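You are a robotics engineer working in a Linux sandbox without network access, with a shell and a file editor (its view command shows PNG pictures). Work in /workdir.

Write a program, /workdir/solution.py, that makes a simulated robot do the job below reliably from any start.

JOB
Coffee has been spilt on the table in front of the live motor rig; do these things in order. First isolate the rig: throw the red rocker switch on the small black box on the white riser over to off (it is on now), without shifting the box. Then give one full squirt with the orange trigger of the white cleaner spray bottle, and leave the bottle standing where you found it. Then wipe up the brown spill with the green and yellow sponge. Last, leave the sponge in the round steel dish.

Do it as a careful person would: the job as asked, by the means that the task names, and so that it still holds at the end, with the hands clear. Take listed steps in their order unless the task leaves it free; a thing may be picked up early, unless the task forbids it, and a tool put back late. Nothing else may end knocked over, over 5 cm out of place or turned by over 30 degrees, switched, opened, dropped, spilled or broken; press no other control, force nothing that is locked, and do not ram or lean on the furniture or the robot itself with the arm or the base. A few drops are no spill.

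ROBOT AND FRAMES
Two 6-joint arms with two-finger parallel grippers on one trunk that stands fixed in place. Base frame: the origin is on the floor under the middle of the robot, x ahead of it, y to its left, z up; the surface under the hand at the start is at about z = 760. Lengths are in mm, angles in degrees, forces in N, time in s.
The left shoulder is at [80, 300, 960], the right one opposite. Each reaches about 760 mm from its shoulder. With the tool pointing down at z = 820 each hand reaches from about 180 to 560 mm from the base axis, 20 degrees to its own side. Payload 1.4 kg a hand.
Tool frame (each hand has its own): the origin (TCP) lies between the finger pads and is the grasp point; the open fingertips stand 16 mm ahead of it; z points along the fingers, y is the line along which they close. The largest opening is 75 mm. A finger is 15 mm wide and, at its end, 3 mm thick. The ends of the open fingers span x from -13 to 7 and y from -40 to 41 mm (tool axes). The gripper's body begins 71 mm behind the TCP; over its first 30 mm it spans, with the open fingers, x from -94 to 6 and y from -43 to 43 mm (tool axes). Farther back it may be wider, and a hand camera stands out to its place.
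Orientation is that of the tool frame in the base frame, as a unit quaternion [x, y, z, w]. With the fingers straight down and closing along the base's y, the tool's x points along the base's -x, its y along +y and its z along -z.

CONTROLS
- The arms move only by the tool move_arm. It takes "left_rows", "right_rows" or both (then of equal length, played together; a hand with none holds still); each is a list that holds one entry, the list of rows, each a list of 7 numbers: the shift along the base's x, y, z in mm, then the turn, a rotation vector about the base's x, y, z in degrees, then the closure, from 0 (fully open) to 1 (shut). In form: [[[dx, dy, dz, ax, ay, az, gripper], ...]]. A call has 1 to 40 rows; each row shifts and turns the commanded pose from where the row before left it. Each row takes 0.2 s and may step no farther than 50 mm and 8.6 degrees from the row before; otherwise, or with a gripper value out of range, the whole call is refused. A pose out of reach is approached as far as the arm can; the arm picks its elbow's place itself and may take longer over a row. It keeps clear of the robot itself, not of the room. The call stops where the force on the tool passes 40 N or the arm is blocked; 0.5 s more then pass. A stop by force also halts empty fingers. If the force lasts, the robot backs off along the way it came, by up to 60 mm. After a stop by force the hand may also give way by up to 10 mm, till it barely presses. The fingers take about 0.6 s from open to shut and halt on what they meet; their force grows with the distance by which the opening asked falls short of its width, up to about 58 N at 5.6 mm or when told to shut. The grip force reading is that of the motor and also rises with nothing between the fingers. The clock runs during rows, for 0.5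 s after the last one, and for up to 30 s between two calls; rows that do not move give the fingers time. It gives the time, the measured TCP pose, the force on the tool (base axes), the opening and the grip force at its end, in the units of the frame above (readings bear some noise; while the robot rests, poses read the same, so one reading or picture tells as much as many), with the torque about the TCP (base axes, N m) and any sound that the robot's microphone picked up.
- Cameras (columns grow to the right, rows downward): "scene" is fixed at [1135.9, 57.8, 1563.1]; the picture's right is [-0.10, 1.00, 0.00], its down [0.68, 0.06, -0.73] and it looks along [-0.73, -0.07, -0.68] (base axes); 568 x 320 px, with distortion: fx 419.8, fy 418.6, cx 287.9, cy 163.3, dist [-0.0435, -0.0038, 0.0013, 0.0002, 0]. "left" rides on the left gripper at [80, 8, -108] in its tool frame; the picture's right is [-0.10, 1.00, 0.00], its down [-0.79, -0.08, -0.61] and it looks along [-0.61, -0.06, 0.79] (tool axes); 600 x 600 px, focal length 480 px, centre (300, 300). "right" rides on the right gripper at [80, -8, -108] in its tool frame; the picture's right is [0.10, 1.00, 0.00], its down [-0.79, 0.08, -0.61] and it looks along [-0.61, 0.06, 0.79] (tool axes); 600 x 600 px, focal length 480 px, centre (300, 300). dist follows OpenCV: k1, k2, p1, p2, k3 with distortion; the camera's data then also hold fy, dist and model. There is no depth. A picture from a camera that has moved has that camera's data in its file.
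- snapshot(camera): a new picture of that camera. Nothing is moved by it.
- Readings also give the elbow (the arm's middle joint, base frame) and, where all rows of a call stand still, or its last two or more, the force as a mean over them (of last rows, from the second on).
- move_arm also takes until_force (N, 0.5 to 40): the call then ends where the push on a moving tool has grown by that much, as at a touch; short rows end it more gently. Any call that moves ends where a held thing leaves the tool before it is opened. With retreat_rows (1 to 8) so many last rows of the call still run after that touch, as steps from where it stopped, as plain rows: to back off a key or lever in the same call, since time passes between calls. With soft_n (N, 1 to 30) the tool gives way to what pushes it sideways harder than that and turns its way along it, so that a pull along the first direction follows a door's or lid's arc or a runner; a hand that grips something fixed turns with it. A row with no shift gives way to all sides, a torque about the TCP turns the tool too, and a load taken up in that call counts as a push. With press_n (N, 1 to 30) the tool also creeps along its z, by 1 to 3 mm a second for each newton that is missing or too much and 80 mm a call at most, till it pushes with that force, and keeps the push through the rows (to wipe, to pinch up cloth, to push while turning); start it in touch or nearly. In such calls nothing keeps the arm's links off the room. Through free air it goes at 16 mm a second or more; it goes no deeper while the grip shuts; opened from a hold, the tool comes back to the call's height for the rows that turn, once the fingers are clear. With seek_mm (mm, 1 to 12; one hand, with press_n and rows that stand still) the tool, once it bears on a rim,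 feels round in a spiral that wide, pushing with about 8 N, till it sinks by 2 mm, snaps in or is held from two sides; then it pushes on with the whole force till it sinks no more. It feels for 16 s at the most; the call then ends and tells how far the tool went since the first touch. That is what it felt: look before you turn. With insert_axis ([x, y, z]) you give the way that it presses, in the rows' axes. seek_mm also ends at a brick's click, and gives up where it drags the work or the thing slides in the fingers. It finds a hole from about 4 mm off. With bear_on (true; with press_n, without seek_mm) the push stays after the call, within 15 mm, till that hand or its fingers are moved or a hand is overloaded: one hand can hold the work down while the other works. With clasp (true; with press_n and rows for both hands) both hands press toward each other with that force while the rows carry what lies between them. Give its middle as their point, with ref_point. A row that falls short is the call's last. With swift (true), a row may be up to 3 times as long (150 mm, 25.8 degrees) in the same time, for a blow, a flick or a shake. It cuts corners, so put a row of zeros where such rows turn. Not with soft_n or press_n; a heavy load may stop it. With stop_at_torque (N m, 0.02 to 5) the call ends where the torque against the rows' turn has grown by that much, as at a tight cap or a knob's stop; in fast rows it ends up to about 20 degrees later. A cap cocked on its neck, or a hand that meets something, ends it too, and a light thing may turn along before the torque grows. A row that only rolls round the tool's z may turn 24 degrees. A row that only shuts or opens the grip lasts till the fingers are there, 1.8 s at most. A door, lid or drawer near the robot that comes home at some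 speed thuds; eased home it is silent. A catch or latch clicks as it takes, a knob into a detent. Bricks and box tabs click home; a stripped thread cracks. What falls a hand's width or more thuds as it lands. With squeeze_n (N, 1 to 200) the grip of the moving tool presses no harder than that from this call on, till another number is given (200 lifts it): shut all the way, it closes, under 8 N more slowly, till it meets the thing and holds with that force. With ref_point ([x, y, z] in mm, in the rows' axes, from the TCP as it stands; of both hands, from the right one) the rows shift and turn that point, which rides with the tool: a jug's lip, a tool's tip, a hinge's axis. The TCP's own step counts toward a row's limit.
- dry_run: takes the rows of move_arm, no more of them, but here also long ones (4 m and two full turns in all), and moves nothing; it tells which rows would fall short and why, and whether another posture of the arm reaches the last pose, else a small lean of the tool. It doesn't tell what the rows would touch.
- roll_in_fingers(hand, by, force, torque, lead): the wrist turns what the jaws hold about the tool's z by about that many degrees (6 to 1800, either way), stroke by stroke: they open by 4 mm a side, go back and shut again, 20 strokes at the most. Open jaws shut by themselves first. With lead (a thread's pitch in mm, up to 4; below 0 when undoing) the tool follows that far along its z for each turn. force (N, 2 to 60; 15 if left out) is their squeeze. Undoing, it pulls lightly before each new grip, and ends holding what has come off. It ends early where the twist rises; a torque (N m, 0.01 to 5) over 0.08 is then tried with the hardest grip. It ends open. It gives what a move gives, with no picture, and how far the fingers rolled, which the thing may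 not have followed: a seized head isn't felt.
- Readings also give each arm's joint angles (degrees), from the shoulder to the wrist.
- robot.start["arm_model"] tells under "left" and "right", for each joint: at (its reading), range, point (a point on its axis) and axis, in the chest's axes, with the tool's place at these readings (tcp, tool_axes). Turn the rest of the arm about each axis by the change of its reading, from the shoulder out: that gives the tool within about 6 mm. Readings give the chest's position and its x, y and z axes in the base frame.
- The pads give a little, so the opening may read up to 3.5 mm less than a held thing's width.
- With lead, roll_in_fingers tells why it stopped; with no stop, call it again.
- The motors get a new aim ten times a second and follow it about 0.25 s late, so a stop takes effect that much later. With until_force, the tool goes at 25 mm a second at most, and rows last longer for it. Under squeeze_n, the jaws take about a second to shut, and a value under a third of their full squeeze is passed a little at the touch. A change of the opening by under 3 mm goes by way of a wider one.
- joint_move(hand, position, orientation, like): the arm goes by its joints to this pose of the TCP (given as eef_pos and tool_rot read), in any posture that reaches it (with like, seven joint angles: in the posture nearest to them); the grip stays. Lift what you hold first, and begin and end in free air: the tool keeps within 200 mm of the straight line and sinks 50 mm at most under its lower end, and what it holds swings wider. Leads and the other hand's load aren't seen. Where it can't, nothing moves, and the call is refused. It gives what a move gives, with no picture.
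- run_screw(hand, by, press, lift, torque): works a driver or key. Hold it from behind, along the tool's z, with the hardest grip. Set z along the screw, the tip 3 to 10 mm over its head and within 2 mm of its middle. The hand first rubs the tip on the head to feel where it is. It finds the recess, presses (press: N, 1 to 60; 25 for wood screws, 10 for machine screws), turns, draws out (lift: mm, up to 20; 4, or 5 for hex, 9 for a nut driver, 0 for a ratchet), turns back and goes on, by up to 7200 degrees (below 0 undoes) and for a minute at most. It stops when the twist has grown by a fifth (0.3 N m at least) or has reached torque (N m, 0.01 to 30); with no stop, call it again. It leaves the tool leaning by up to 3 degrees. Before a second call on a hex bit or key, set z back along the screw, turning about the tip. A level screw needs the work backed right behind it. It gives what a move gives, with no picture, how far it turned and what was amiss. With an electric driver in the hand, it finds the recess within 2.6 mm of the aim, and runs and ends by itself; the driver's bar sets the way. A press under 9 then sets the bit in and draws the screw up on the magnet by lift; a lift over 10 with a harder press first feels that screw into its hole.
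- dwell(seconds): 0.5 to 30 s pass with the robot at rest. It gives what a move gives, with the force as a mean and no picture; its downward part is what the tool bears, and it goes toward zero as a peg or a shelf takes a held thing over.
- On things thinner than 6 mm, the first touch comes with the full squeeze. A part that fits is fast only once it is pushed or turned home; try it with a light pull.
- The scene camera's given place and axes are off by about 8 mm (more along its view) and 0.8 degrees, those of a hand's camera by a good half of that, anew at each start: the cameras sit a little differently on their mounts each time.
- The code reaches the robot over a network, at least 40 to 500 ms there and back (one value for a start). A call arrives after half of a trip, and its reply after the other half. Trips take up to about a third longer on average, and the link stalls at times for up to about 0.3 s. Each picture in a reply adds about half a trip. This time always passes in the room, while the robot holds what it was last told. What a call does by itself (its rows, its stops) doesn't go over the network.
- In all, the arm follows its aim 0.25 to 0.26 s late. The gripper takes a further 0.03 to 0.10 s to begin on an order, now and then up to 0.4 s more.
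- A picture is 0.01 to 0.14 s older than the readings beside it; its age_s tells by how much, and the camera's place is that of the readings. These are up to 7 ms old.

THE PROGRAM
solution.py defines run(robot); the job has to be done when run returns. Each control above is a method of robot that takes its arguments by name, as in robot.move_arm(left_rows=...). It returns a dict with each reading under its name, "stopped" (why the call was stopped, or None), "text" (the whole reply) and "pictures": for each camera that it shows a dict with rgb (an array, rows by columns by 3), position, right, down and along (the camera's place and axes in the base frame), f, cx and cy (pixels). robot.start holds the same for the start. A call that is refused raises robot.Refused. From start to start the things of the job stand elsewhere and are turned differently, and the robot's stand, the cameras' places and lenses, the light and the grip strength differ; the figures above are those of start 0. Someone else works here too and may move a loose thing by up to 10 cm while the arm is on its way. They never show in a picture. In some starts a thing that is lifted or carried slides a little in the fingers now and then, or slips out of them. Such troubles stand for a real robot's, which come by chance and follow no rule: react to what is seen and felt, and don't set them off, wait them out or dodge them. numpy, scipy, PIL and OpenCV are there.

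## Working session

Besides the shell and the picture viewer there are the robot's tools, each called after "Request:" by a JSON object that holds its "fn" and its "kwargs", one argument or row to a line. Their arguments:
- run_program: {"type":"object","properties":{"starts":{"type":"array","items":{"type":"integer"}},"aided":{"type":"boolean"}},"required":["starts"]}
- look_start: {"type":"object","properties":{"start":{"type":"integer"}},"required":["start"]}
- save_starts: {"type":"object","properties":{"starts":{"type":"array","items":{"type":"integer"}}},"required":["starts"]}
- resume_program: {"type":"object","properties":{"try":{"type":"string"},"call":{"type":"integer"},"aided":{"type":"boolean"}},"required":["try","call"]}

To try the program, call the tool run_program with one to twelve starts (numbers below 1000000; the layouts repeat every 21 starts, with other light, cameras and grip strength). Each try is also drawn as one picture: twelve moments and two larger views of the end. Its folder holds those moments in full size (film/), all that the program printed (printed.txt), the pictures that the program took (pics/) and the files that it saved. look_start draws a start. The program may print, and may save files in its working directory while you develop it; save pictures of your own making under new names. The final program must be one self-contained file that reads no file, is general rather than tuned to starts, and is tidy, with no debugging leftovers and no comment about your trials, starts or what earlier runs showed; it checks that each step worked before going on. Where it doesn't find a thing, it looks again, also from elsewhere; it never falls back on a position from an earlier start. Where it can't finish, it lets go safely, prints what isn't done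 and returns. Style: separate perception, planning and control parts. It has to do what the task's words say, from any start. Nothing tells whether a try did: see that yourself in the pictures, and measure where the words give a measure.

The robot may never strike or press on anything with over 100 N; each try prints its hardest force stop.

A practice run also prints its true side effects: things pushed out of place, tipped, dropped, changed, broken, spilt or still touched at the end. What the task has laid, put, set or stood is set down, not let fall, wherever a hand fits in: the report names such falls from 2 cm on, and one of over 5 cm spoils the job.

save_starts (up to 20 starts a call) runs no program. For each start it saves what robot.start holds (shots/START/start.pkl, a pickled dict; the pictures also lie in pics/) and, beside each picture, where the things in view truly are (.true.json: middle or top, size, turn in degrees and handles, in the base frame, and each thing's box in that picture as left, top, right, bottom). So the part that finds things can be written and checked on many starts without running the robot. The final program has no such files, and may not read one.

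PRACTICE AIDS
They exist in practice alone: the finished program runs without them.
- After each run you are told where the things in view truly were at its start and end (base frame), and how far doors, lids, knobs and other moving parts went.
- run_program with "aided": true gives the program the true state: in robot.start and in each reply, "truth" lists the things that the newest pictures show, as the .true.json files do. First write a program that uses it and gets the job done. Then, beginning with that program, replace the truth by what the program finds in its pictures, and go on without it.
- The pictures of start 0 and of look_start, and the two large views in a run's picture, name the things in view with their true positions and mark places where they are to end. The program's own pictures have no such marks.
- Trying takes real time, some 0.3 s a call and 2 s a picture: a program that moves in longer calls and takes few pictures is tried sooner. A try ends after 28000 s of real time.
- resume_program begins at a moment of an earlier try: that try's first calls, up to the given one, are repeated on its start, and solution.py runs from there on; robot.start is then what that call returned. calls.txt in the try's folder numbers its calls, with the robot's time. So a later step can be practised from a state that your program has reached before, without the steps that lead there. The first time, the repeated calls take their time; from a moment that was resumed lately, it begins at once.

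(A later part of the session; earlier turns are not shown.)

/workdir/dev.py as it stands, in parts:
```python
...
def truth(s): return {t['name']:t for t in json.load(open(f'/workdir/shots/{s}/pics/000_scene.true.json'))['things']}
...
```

```bash
cd /workdir; ls; ls src runs mine; cat src/00_head.py src/10_camera.py src/20_fit.py
```

```text
dev.py
kin.py
mine
mont.py
pics
runs
shots
solution.py
src
start0
tile.py
vis.py
x1.py
x2.py
x3.py
x4.py
x5.py
xlib.py
mine:
m1.png
m2.png
m3.png
t.png
u.png

runs:
003_start0
004_start1
005_start1
006_start1
007_start1
008_start12
008_start15
008_start17
008_start2
008_start20
008_start5
008_start6
008_start8

src:
00_head.py
10_camera.py
20_fit.py
"""Isolate the rig, give one squirt of cleaner, wipe up the spill, leave the sponge in the dish.

The file has four parts: perception (pictures to places), planning (places to poses that the arms
can take), control (poses to rows) and the job itself. Units are mm, degrees and N; vectors are in
the base frame unless they are said to be in a tool's or a thing's own frame.
"""
from dataclasses import dataclass, field
from itertools import product

import cv2
import numpy as np
from scipy.ndimage import map_coordinates
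from scipy.optimize import least_squares
from scipy.spatial.transform import Rotation

SIDES = ("left", "right")
TABLE_Z = 760.0
FULL_GAP = 75.0
X_AXIS, Y_AXIS, UP = np.eye(3)


class Trouble(Exception):
    """A step can't be done or confirmed."""


def turn(rotvec):
    """Rotation matrix of a rotation vector in degrees."""
    return cv2.Rodrigues(np.radians(np.asarray(rotvec, float)))[0]


def rotvec_of(matrix):
    return Rotation.from_matrix(matrix).as_rotvec(degrees=True)


def heading(yaw):
    return np.array([np.cos(np.radians(yaw)), np.sin(np.radians(yaw)), 0.0])


def yaw_of(vector):
    return float(np.degrees(np.arctan2(vector[1], vector[0])))


def wrap(angle, period=360.0):
    return (angle + period / 2) % period - period / 2


def flat_distance(a, b):
    return float(np.hypot(a[0] - b[0], a[1] - b[1]))


# ======================================================================================
# Perception: cameras
# ======================================================================================

# Outline of one finger in the tool frame, with y counted outward from the finger's pad.
FINGER_APEX = np.array([6.0, 1.5, 14.9])
FINGER_OUTER = np.array([[6.0, 2.5, 13.6], [7.2, 6.1, -13.6], [7.5, 23.0, -57.0]])
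FINGER_INNER = np.array([[5.2, 0.0, 16.0], [-5.0, 0.0, 16.0], [-25.4, 0.0, -10.0], [-56.0, 0.0, -50.0]])
PALM_EDGE = np.array([[4.0, -70.0, -58.0], [4.0, 70.0, -58.0]])


def on_finger(points, sign, gap):
    """Tool-frame places of outline points on the finger at the +y (sign 1) or -y (sign -1) side."""
    return (np.atleast_2d(points) + [0.0, gap / 2, 0.0]) * [1.0, sign, 1.0]


@dataclass
class Mount:
    """A hand camera's place, and its right, down and along axes (rows), in the tool frame."""
    place: np.ndarray
    axes: np.ndarray


class View:
    """A picture with its camera, which rides on a tool or (tool pose None) is fixed in the room.

    A tool's true turn differs from the one read by some degrees: `lean` is that difference as a
    rotation vector, and `slip` a small difference in place.
    """

    def __init__(self, picture, tool_pose=None, mount=None, gap=FULL_GAP):
        self.rgb = np.asarray(picture["rgb"])
        self.focal = np.array([picture["f"], picture.get("fy", picture["f"])], float)
        self.middle = np.array([picture["cx"], picture["cy"]], float)
        if picture.get("dist") is not None:
            lens = np.array([[self.focal[0], 0, self.middle[0]], [0, self.focal[1], self.middle[1]], [0, 0, 1]])
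            self.rgb = cv2.undistort(self.rgb, lens, np.asarray(picture["dist"], float))
        place = np.asarray(picture["position"], float)
        axes = np.array([picture[name] for name in ("right", "down", "along")], float)
        axes = Rotation.from_matrix(axes).as_matrix()
        self.on_hand = tool_pose is not None
        self.tcp, self.rot = tool_pose if self.on_hand else (place, np.eye(3))
        self.mount = mount or Mount((place - self.tcp) @ self.rot, axes @ self.rot)
        self.gap = gap
        self.lean = np.zeros(3)
        self.clear = self._clear_pixels()
        self.colours = Colours(self.rgb, self.clear)

    def _pixels(self, in_camera):
        return in_camera[:, :2] / np.maximum(in_camera[:, 2:], 1.0) * self.focal + self.middle

    def project_tool(self, points, mount=None):
        mount = mount or self.mount
        return self._pixels((np.atleast_2d(points) - mount.place) @ mount.axes.T)

    def project(self, points, lean=None, slip=0.0):
        rot = turn(self.lean if lean is None else lean) @ self.rot
        return self.project_tool((np.atleast_2d(points) - self.tcp - slip) @ rot)

    @property
    def eye(self):
        return self.tcp + turn(self.lean) @ self.rot @ self.mount.place

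    def rays(self, pixels):
        """Directions through these pixels, each of unit depth."""
        flat = (np.atleast_2d(pixels) - self.middle) / self.focal
        return np.c_[flat, np.ones(len(flat))] @ self.mount.axes @ (turn(self.lean) @ self.rot).T

    def on_level(self, pixels, z):
        """Where the rays through these pixels meet the level z (far off for rays that don't)."""
        rays, eye = self.rays(pixels), self.eye
        return eye + rays * ((z - eye[2]) / np.minimum(rays[:, 2], -1e-3))[:, None]

    def sample(self, image, pixels):
        return map_coordinates(image, [pixels[..., 1], pixels[..., 0]], order=1, mode="constant", cval=0.0)

    def sees(self, pixels):
        return self.sample(self.clear, pixels) > 0.99

    def _clear_pixels(self):
        """1 where the picture shows the room, 0 where the hand is in the way."""
        clear = np.ones(self.rgb.shape[:2], np.uint8)
        if self.on_hand:
            parts = [np.vstack([PALM_EDGE, PALM_EDGE - [0.0, 0.0, 30.0]])]
            for sign in (-1, 1):
                for outline in ([FINGER_APEX, *FINGER_OUTER[:2], *FINGER_INNER[:3]],
                                [*FINGER_OUTER[1:], FINGER_OUTER[2] - [0, 0, 15], *FINGER_INNER[2:]]):
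                    parts.append(on_finger(np.array(outline), sign, self.gap))
            for part in parts:
                cv2.fillConvexPoly(clear, cv2.convexHull(self.project_tool(part).round().astype(np.int32)), 0)
            clear = cv2.erode(clear, np.ones((7, 7), np.uint8))
        return clear.astype(np.float32)


def calibrate_mount(views):
    """The hand camera's true seat, from where the open fingers show in these views; None if unsure."""
    view, nominal = views[0], views[0].mount
    shade = np.mean([np.log(v.rgb.max(axis=2) + 8.0) for v in views], axis=0).astype(np.float32)
    apexes, found = [], []
    for sign in (-1, 1):
        outer = view.project_tool(on_finger([FINGER_OUTER[0], FINGER_OUTER[1]], sign, view.gap))
        inner = view.project_tool(on_finger(FINGER_INNER[:3], sign, view.gap))
        inner[2] = inner[1] + 0.4 * (inner[2] - inner[1])
        edges = [(outer[1], outer[0]), (outer[0], inner[0]), (inner[0], inner[1]), (inner[1], inner[2])]
        points, normals = [], []
        for a, b in edges:
            length = np.linalg.norm(b - a)
            along = (b - a) / length
            for step in np.arange(1.0, length, 2.0):
                points.append(a + along * step)
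                normals.append(-sign * np.array([along[1], -along[0]]))
        points, normals = np.array(points), np.array(normals)
        best = np.zeros(2)
        for span, pitch in ((48.0, 1.5), (2.0, 0.25)):
            steps = np.arange(-span, span + 0.01, pitch)
            shifts = best + np.array(list(product(steps, steps)))
            at = points + shifts[:, None]
            contrast = view.sample(shade, at + 1.5 * normals) - view.sample(shade, at - 1.5 * normals)
            score = np.clip(contrast, -0.3, 1.2).mean(axis=1)
            best = shifts[np.argmax(score)]
        if score.max() < 0.3:
            return None
        apexes.append(on_finger(FINGER_APEX, sign, view.gap)[0])
        found.append(view.project_tool(apexes[-1])[0] + best)

    def mount_at(x):
        return Mount(nominal.place + x[:3], turn(x[3:]) @ nominal.axes)

    def misfit(x):
        return np.r_[(view.project_tool(apexes, mount_at(x)) - found).ravel() / 0.5, x[:3] / 4.0, x[3:] / 0.5]

    fit = least_squares(misfit, np.zeros(6))
    return mount_at(fit.x) if np.abs(fit.fun).max() < 5.0 else None


def ramp(value, low, high):
    return np.clip((value - low) / (high - low), 0.0, 1.0)


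class Colours:
    """The colours of the job's things in one picture, with the camera's cast taken out.

    `match` tells for each colour how well a pixel fits it (0 to 1); `strength` changes evenly
    across the edge of a patch of that colour, and so tells where the edge is.
    """

    def __init__(self, rgb, clear):
        smooth = cv2.GaussianBlur(rgb.astype(np.float32), (0, 0), 0.7) + 1.0
        pixels = smooth[clear > 0][::7]
        top, bottom = pixels.max(axis=1), pixels.min(axis=1)
        grey = pixels[(bottom > 0.68 * top) & (top >= np.percentile(top, 50)) & (top < 250)]
        white = np.median(grey, axis=0) if len(grey) > 50 else np.full(3, 150.0, np.float32)
        red, green, blue = np.moveaxis(smooth / (white / white.mean()), 2, 0)
        value = np.maximum(np.maximum(red, green), blue)
        self.light = (red + green + blue) / 3 / white.mean()
        self.warmth = (red - blue) / value
        lit = ramp(value, 14.0, 30.0)
        hue = (green - blue) / np.maximum(red - blue, 1.0)
        is_red = lit * ramp((red - np.maximum(green, blue)) / value, 0.2, 0.5) * ramp(hue, 0.22, 0.12)
        self.match = {
            "red": is_red,
            "orange": lit * ramp(self.warmth, 0.25, 0.55) * ramp(hue, 0.08, 0.16) * ramp(hue, 0.54, 0.44),
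            "brown": lit * ramp(self.warmth, 0.2, 0.45) * ramp(hue, 0.2, 0.3) * ramp(hue, 0.74, 0.64),
            "yellow": lit * ramp(self.warmth, 0.25, 0.5) * ramp(hue, 0.55, 0.68) * ramp(hue, 1.25, 1.1),
            "green": ramp(value, 8.0, 18.0) * ramp((green - np.maximum(red, blue)) / value, 0.04, 0.24),
            "black": ramp(value / white.mean(), 0.55, 0.25) * (1.0 - is_red),
        }
        self.strength = {"red": red - green, "orange": red - blue, "green": green - red, "black": -green}


# ======================================================================================
# Perception: fitting a thing's shape to pictures
# ======================================================================================

def rounded_slab(length, width, radius, bottom, top):
    """Corner points of an upright slab with rounded corners, its length along x."""
    angles = np.radians(np.arange(0, 360, 15) + 7.5)
    ring = radius * np.c_[np.cos(angles), np.sin(angles)]
    ring += np.sign(ring) * [length / 2 - radius, width / 2 - radius]
    return np.vstack([np.c_[ring, np.full(len(ring), z)] for z in {bottom, top}])


def disc(radius, bottom, top):
    return rounded_slab(2 * radius, 2 * radius, radius, bottom, top)


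def bar(start, end, thickness, width):
    """Corner points of a bar that runs from one (x, z) to another; its width lies along y."""
    along = np.subtract(end, start) / np.linalg.norm(np.subtract(end, start))
    across = np.array([along[1], -along[0]]) * thickness / 2
    return np.array([[(p + s * across)[0], t * width / 2, (p + s * across)[1]]
                     for p in (np.array(start), np.array(end)) for s in (-1, 1) for t in (-1, 1)])


def placed(points, state):
    """Points of a thing's own frame in the room; a state begins with x, y, z and yaw."""
    return np.asarray(points, float) @ turn(UP * state[3]).T + state[:3]


def outline_edges(view, points, colour, reach, lean, slip):
    """Looks for a convex part's edge near its outline, as that is expected in the view.

    Gives, for each spot of the outline where an edge was found, the two corner points between
    which it lies, its share of the way, the outward normal and the edge's pixel; and the number
    of spots that were in sight.
    """
    pixels = view.project(points, lean, slip)
    hull = cv2.convexHull(pixels.astype(np.float32), returnPoints=False).ravel()
    first, second = hull, np.roll(hull, -1)
    sides = pixels[second] - pixels[first]
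    lengths = np.linalg.norm(sides, axis=1) + 1e-6
    ends = np.cumsum(lengths)
    spots = (np.arange(48) + 0.5) * ends[-1] / 48
    side = np.searchsorted(ends, spots)
    share = 1.0 - (ends[side] - spots) / lengths[side]
    at = pixels[first[side]] + share[:, None] * sides[side]
    normals = sides[side][:, ::-1] * [1.0, -1.0] / lengths[side, None]
    normals *= np.sign(np.sum(normals * (at - pixels[hull].mean(axis=0)), axis=1))[:, None]

    offsets = np.arange(-reach, reach + 0.01, 0.25)

    def profile(image, shift):
        return view.sample(image, at[:, None] + (offsets + shift)[None, :, None] * normals[:, None])

    match, strength = view.colours.match[colour], view.colours.strength[colour]
    is_edge = (profile(match, -2.0) > 0.5) & (profile(match, 2.5) < 0.5) & (profile(view.clear, 2.5) > 0.99)
    drop = (profile(strength, -1.0) - profile(strength, 1.0)) * is_edge * np.exp(-0.5 * (offsets / reach) ** 2)
    best = np.argmax(drop, axis=1)
    good = (drop.max(axis=1) > 3.0) & (best > 0) & (best < len(offsets) - 1)
    edge = at + offsets[best, None] * normals
    return (first[side][good], second[side][good], share[good], normals[good], edge[good]), int(view.sees(at).sum())


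@dataclass
class Fit:
    """A thing's state, the hand's lean in the newest view, and how much of the outline was found there."""
    state: np.ndarray
    lean: np.ndarray
    support: float
    error: np.ndarray = field(default_factory=lambda: np.zeros(3))


def fit_shape(shape, state, spread, views, lean_spread=3.0, reaches=(10.0, 6.0, 4.0, 2.5, 2.0), expected=None):
    """Fits a shape, and the hand's lean, to one hand's views (the newest last).

    `shape(state)` lists (corner points in the room, colour) for the thing's convex parts; `spread`
    tells how far each number of the state may lie from the expected one. The place comes out in
    terms of the newest view's readings, so it is where the hand has to be sent. The older views
    tell the lean, and count the less the farther the hand has come since.
    """
    newest, size = views[-1], len(state)
    prior = np.r_[state if expected is None else expected, newest.lean, np.zeros(6 * len(views) - 6)]
    scale = [*spread, *[lean_spread] * 3]
    for view in views[:-1]:
        way = np.linalg.norm(view.tcp - newest.tcp) + 4.0 * np.linalg.norm(rotvec_of(view.rot @ newest.rot.T))
        scale += [0.25 + 0.004 * way] * 3 + [0.5 + 0.01 * way] * 3
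    scale = np.array(scale, float)
    x = np.r_[state, prior[size:]]
    for k, view in enumerate(views[:-1]):
        x[size + 3 + 6 * k:size + 6 + 6 * k] = view.lean - newest.lean

    def errors_of(x):
        drifts = np.r_[x[size + 3:], np.zeros(6)].reshape(-1, 6)
        return [(x[size:size + 3] + drift[:3], drift[3:]) for drift in drifts]

    def gaps(x, matches):
        parts = shape(x[:size])
        out = []
        for view, (lean, slip), found in zip(views, errors_of(x), matches):
            for (points, _), (first, second, share, normals, edge) in zip(parts, found):
                pixels = view.project(points, lean, slip)
                at = pixels[first] + share[:, None] * (pixels[second] - pixels[first])
                out.append(np.sum((at - edge) * normals, axis=1))
        return out

    for reach in reaches:
        seen = [[outline_edges(view, points, colour, reach, *errors) for points, colour in shape(x[:size])]
                for view, errors in zip(views, errors_of(x))]
        matches = [[found for found, _ in parts] for parts in seen]
        for _ in range(3):
            gap = np.concatenate(gaps(x, matches))
            slope = np.array([np.concatenate(gaps(x + 0.01 * unit, matches)) - gap for unit in np.eye(len(x))]).T / 0.01
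            weight = 1.0 / (1.0 + (gap / (0.35 * reach)) ** 2) / 1.5 ** 2
            normal = slope.T @ (weight[:, None] * slope) + np.diag(scale ** -2.0)
            x = x - np.linalg.solve(normal, slope.T @ (weight * gap) + (x - prior) / scale ** 2)
    last = gaps(x, matches)[-len(seen[-1]):]
    in_sight = max(sum(count for _, count in seen[-1]), 24 * len(seen[-1]))
    for view, (lean, _) in zip(views, errors_of(x)):
        view.lean = lean
    support = sum(int(np.sum(np.abs(gap) < 1.5)) for gap in last) / in_sight
    return Fit(x[:size], x[size:size + 3], support, np.sqrt(np.diag(np.linalg.inv(normal)))[:size])
```

```bash
cd /workdir; cat dev.py kin.py xlib.py
```

```text
import glob,pickle,json,sys
exec(''.join(open(f).read() for f in sorted(glob.glob('/workdir/src/*.py'))))
np.set_printoptions(precision=1,suppress=True,linewidth=200)
def rpose(d,h): return np.array(d[h+'_eef_pos'],float),Rotation.from_quat(d[h+'_tool_rot']).as_matrix()
def shot(s): return pickle.load(open(f'/workdir/shots/{s}/start.pkl','rb'))
def truth(s): return {t['name']:t for t in json.load(open(f'/workdir/shots/{s}/pics/000_scene.true.json'))['things']}
def xviews(run,h,start):
    s,l=pickle.load(open(glob.glob(f'/workdir/runs/{run}*/log.pkl')[0],'rb')); d0=shot(start)
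    m=calibrate_mount([View(d0['pictures'][h],rpose(d0,h))]); out=[]; d=dict(s)
    for e in l:
        d={**d,**e[1]}
        if h in e[1].get('pictures',{}) and e[0]!='start': out.append(View(e[1]['pictures'][h],rpose(d,h),m,d[h+'_finger_gap']))
    return out
def tile(ims,n,out='/workdir/mine/t.png',sc=1):
    H=max(i.shape[0] for i in ims); W=max(i.shape[1] for i in ims)
    ims=[cv2.copyMakeBorder(np.ascontiguousarray(i),0,H-i.shape[0],0,W-i.shape[1],0) for i in ims]
    while len(ims)%n: ims.append(ims[0]*0)
    im=np.vstack([np.hstack(ims[i:i+n]) for i in range(0,len(ims),n)])
    cv2.imwrite(out,cv2.resize(im,None,fx=sc,fy=sc,interpolation=cv2.INTER_AREA)[:,:,::-1])
def draw(v,parts,im=None,z=1):
    im=cv2.resize(v.rgb,None,fx=z,fy=z,interpolation=cv2.INTER_CUBIC) if im is None else im
    for pts,c in parts:
        u=(v.project(pts)+.5)*z-.5
        cv2.polylines(im,[(cv2.convexHull(u.astype(np.float32))*16).astype(np.int32)],True,(0,255,255),1,cv2.LINE_AA,4)
    return im
def crop(v,parts,size=400):
    u=v.project(np.vstack([p for p,_ in parts])); c=(u.max(0)+u.min(0))/2; r=np.ptp(u,axis=0).max()*.65; z=size/(2*r)
    M=np.array([[z,0,size/2-z*c[0]],[0,z,size/2-z*c[1]]]); im=cv2.warpAffine(v.rgb,M,(size,size),flags=cv2.INTER_CUBIC)
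    im=(255*(im/255.)**.7).astype(np.uint8)
    for pts,_ in parts:
        uu=v.project(pts)@M[:,:2].T+M[:,2]
        cv2.polylines(im,[(cv2.convexHull(uu.astype(np.float32))*16).astype(np.int32)],True,(0,255,255),1,cv2.LINE_AA,4)
    return im
def aim_lean(v,X,u):
    a=v.rays([u])[0]; a/=np.linalg.norm(a); b=X-v.eye; b/=np.linalg.norm(b); v.lean=v.lean+np.degrees(np.cross(a,b))
def blob_near(v,colour,X,minarea=60):
    m=cv2.morphologyEx(((v.colours.match[colour]*v.clear)>.5).astype(np.uint8),cv2.MORPH_OPEN,np.ones((7,7),np.uint8)); n,lab,st,c=cv2.connectedComponentsWithStats(m)
    u=v.project(X)[0]; k=[i for i in range(1,n) if st[i,4]>minarea]; return c[min(k,key=lambda i:np.linalg.norm(c[i]-u))]
import numpy as np
from scipy.spatial.transform import Rotation as Rot

def rot(axis, deg):
    return Rot.from_rotvec(np.asarray(axis, float) * np.radians(deg)).as_matrix()

class Chain:
    def __init__(self, start, side):
        m = start["arm_model"][side]
        self.live = [i for i, a in enumerate(m["axis"]) if np.linalg.norm(a) > 0.5]
        A = np.array(start["chest axes"], float).T
        o = np.array(start["chest position"], float)
        self.at = np.array(m["at"], float)[self.live]
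        self.range = np.array(m["range"], float)[self.live]
        self.point = np.array(m["point"], float)[self.live] @ A.T + o
        ax = np.array(m["axis"], float)[self.live] @ A.T
        self.axis = ax / np.linalg.norm(ax, axis=1)[:, None]
        self.tcp = A @ np.array(m["tcp"], float) + o
        self.R0 = Rot.from_matrix(A @ np.array(m["tool_axes"], float).T).as_matrix()
    def fk(self, q):
        R, t = np.eye(3), np.zeros(3)
        pts, axes = [], []
        for p, a, d in zip(self.point, self.axis, q - self.at):
            pts.append(R @ p + t); axes.append(R @ a)
            Rj = rot(a, d)
            t = t + R @ (p - Rj @ p); R = R @ Rj
        return R @ self.tcp + t, R @ self.R0, np.array(pts), np.array(axes)
    def ik(self, p, R, q0=None):
        q = np.array(self.at if q0 is None else q0, float)
        for _ in range(80):
            pp, RR, pts, axes = self.fk(q)
            e = np.r_[p - pp, 200 * Rot.from_matrix(R @ RR.T).as_rotvec()]
            if np.linalg.norm(e) < 0.05: break
            J = np.vstack([np.cross(axes, pp - pts).T, 200 * axes.T])
            dq = np.degrees(np.linalg.solve(J.T @ J + 100 * np.eye(6), J.T @ e))
            dq *= min(1, 15 / np.abs(dq).max())
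            q = np.clip(q + dq, self.range[:, 0], self.range[:, 1])
        return q, np.linalg.norm(e)
DOWN = np.diag([-1., 1, -1])
def orient(yaw, tilt, roll=0):
    return rot([0,0,1], yaw) @ rot([0,1,0], -tilt) @ DOWN @ rot([0,0,1], roll)
import pickle
np.set_printoptions(precision=1,suppress=True,linewidth=200)
class X:
    def __init__(s,robot):
        s.r=robot; s.last=dict(robot.start); s.log=[]; s.g={'left':0.,'right':0.}; s.T={}
        s.note(robot.start,'start')
    def pose(s,h):
        return np.array(s.last[h+'_eef_pos'],float),Rot.from_quat(s.last[h+'_tool_rot']).as_matrix()
    def note(s,rep,tag=''):
        s.last={**s.last,**rep}; s.log.append((tag,rep,{k:v for k,v in s.last.items() if k not in('pictures','truth','text','arm_model')}))
        for t in rep.get('truth',[]): s.T[t['name']]=t
    def show(s,h,tag,rep,c=None,Rc=None):
        p,R=s.pose(h)
        extra={k:v for k,v in rep.items() if not k.startswith(('left_','right_','chest','left joints','right joints')) and k not in('t','text','truth','pictures') and v is not None}
        print(tag,h[0],'t',s.last['t'],'p',p,*(('err',p-c,np.degrees(Rot.from_matrix(R@Rc.T).as_rotvec())) if c is not None else ()),'F',s.last[h+'_wrist_force'],'gap',s.last[h+'_finger_gap'],s.last[h+'_grip_force'],extra or '')
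    def go(s,h,p=None,R=None,g=None,step=30,hold=0,tag='',**kw):
        c,Rc=s.pose(h)
        p=c if p is None else np.array(p,float); R=Rc if R is None else R
        if g is not None: s.g[h]=g
        rv=np.degrees(Rot.from_matrix(R@Rc.T).as_rotvec())
        n=int(max(1,np.ceil(np.linalg.norm(p-c)/step),np.ceil(np.linalg.norm(rv)/7)))
        rows=[[*map(float,(p-c)/n),*map(float,rv/n),s.g[h]]]*n+[[0,0,0,0,0,0,s.g[h]]]*hold
        rep=s.r.move_arm(**{h+'_rows':[rows]},**kw); s.note(rep,tag); s.show(h,tag,rep,p,R); return rep
    def by(s,h,d,n=1,g=None,hold=0,tag='',**kw):
        if g is not None: s.g[h]=g
        rows=[[*map(float,np.array(d)/n),0,0,0,s.g[h]]]*n+[[0,0,0,0,0,0,s.g[h]]]*hold
        rep=s.r.move_arm(**{h+'_rows':[rows]},**kw); s.note(rep,tag); s.show(h,tag+str(d),rep); return rep
    def snap(s,c,tag=''):
        rep=s.r.snapshot(camera=c); s.note(rep,'snap '+tag); return rep
    def save(s):
        pickle.dump((s.r.start,s.log),open('log.pkl','wb'))
```

```bash
cd /workdir; cat x5.py; ls runs/008_start2/pics; cat tile.py; python3 tile.py mine/t.png 4 0.65 $(ls runs/008_start2/pics/*.png | grep -v 000_ ) $(ls runs/008_start6/pics/*.png | grep -v 000_ )
```

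```text
def run(robot):
    x=X(robot)
    try: body(x)
    finally: x.save()
def body(x):
    x.go('left',[250,300,990],tag='up')
    x.go('right',[250,x.pose('right')[0][1],990],tag='up')
    x.go('right',[260,-200,1030],orient(15,12),tag='in'); x.snap('right')
    x.go('right',[310,-220,1070],orient(8,52),tag='in'); x.snap('right')
    x.go('right',[250,-300,1000],orient(0,10),tag='in')
    x.go('left',[240,260,1010],orient(0,0),tag='in'); x.snap('left')
    x.go('left',[290,260,1060],orient(0,25),tag='in'); x.snap('left')
    x.go('left',[270,130,1040],orient(-20,15),tag='in'); x.snap('left')
    x.go('left',[330,150,1070],orient(-25,48),tag='in'); x.snap('left')
    d=np.array(x.T['steel parts dish']['centre']); yaw=np.degrees(np.arctan2(d[1]-300,d[0]-60)); u=np.array([np.cos(np.radians(yaw)),np.sin(np.radians(yaw)),0])
    x.go('left',d-70*u+[0,0,130],orient(yaw,22),tag='dish'); x.snap('left')
    x.go('left',d-20*u+[0,0,70],orient(yaw,22),tag='dish'); x.snap('left')
000_left.json
000_left.png
000_right.json
000_right.png
000_scene.json
000_scene.png
005_right.json
005_right.png
007_right.json
007_right.png
011_left.json
011_left.png
013_left.json
013_left.png
015_left.json
015_left.png
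018_left.json
018_left.png
020_left.json
020_left.png
022_left.json
022_left.png
import sys,cv2,numpy as np,os
out=sys.argv[1]; n=int(sys.argv[2]); sc=float(sys.argv[3]); ims=[]
for f in sys.argv[4:]:
    im=cv2.imread(f)
    if im.shape[0]==600 and im.shape[1]==600 and os.environ.get('UP'): im=im[::-1,::-1].copy()
    im=cv2.resize(im,None,fx=sc,fy=sc,interpolation=cv2.INTER_AREA if sc<1 else cv2.INTER_CUBIC)
    p=f.split('/'); cv2.putText(im,(p[1][:14]+' ' if len(p)>2 else '')+p[-1][:-4],(5,16),0,0.5,(0,255,255),1); ims.append(im)
H=max(i.shape[0] for i in ims); W=max(i.shape[1] for i in ims)
ims=[cv2.copyMakeBorder(i,0,H-i.shape[0],0,W-i.shape[1],0) for i in ims]
while len(ims)%n: ims.append(ims[0]*0)
cv2.imwrite(out,np.vstack([np.hstack(ims[i:i+n]) for i in range(0,len(ims),n)]))
```

View /workdir/mine/t.png

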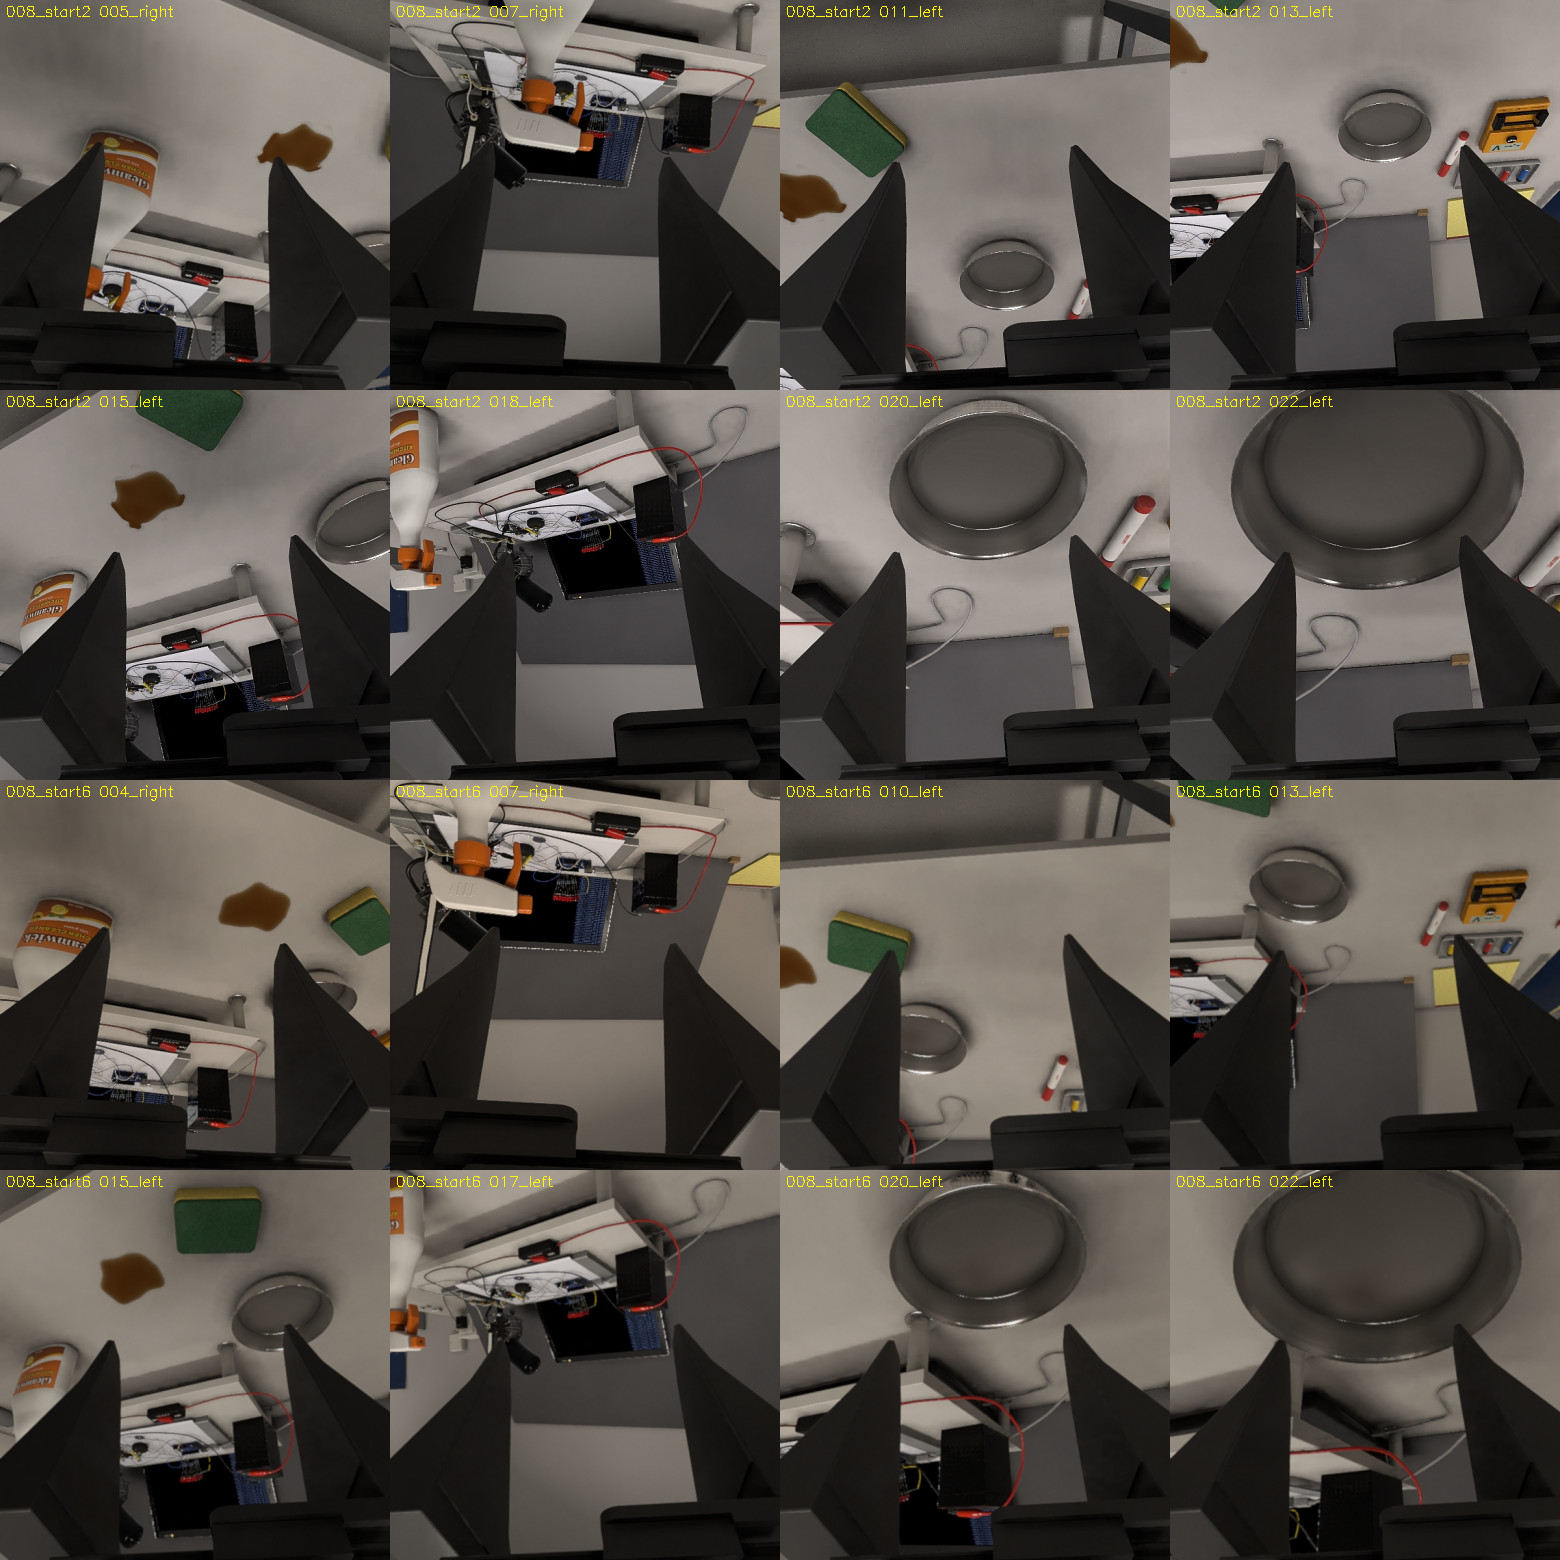

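```bash
cd /workdir; F=""; for s in 5 8 12 15 17 20; do F="$F $(ls runs/008_start$s/pics/*.png | grep -v 000_ | sed -n '2p;3p;4p;5p;6p;7p')"; done; python3 tile.py mine/t.png 6 0.45 $F
```

```text
(no output)
```

View /workdir/mine/t.png

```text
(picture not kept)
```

```bash
cd /workdir; python3 -c "
from dev import *
for s in range(21):
    t=truth(s)
    if s==0:
        for k,v in t.items(): print(k,{a:b for a,b in v.items() if a not in ('name','box')})
"
```

```text
red motor switch {'centre': [688.0, -110.0, 878.0], 'handles': [[688.0, -111.0, 881.0]], 'moves': 'turns', 'axis': [1.0, 0.0, 0.0], 'pivot': [688.0, -110.0, 876.0], 'now': 12.0, 'shut_open': [-12.0, 12.0]}
kitchen cleaner spray trigger {'centre': [550.0, -251.0, 985.0], 'handles': [[550.0, -244.0, 980.0]], 'moves': 'turns', 'axis': [-1.0, 0.0, 0.0], 'pivot': [550.0, -255.0, 1008.0], 'now': -0.0, 'shut_open': [0.0, 20.0]}
sponge {'centre': [560.0, 122.0, 776.0], 'corners': [[605.0, 92.0, 789.0], [605.0, 152.0, 763.0], [515.0, 152.0, 763.0], [515.0, 92.0, 763.0]], 'top_z': 792.0}
steel parts dish {'centre': [561.0, 278.0, 781.0], 'size': [150.0, 146.0, 42.0], 'yaw': 15.0, 'tilt': 0, 'foot_top_z': [760.0, 802.0]}
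kitchen cleaner spray {'centre': [550.0, -287.0, 895.0], 'size': [111.0, 58.0, 270.0], 'yaw': -90.0, 'tilt': 0, 'foot_top_z': [760.0, 1030.0]}
left sprung contact {'centre': [639.0, 477.0, 785.0], 'moves': 'slides', 'axis': [0.0, 1.0, 0.0], 'now': -0.0, 'shut_open': [0.0, 2.0]}
orange cell tester {'centre': [670.0, 450.0, 775.0], 'size': [85.0, 115.0, 30.0], 'yaw': -90.0, 'tilt': 0, 'foot_top_z': [760.0, 789.0]}
test button {'centre': [682.0, 450.0, 790.0], 'handles': [[682.0, 450.0, 792.0]], 'moves': 'slides', 'axis': [0.0, 0.0, -1.0], 'now': -0.0, 'shut_open': [0.0, 2.0]}
marker pen {'centre': [750.0, 360.0, 769.0], 'size': [135.0, 20.0, 18.0], 'yaw': -10.0, 'tilt': 0, 'foot_top_z': [760.0, 778.0]}
red supply lead {'centre': [700.0, -250.0, 861.0], 'corners': [[751.0, -321.0, 873.0], [688.0, -149.0, 863.0], [688.0, -149.0, 863.0], [715.0, -313.0, 865.0]], 'top_z': 874.0}
black test lead {'centre': [719.0, -343.0, 871.0], 'corners': [[775.0, -381.0, 891.0], [778.0, -288.0, 894.0], [676.0, -287.0, 857.0], [679.0, -404.0, 856.0]], 'top_z': 897.0}
red battery lead {'centre': [743.0, 50.0, 880.0], 'corners': [[809.0, 48.0, 963.0], [790.0, 102.0, 880.0], [686.0, 2.0, 857.0], [688.0, -71.0, 863.0]], 'top_z': 963.0}
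black switch box {'centre': [688.0, -110.0, 865.0], 'size': [70.0, 32.0, 20.0], 'yaw': -90.0, 'tilt': 0, 'foot_top_z': [855.0, 875.0]}
pencil {'centre': [700.0, 610.0, 764.0], 'size': [172.0, 8.0, 8.0], 'yaw': 3.0, 'tilt': 0, 'foot_top_z': [760.0, 768.0]}
```

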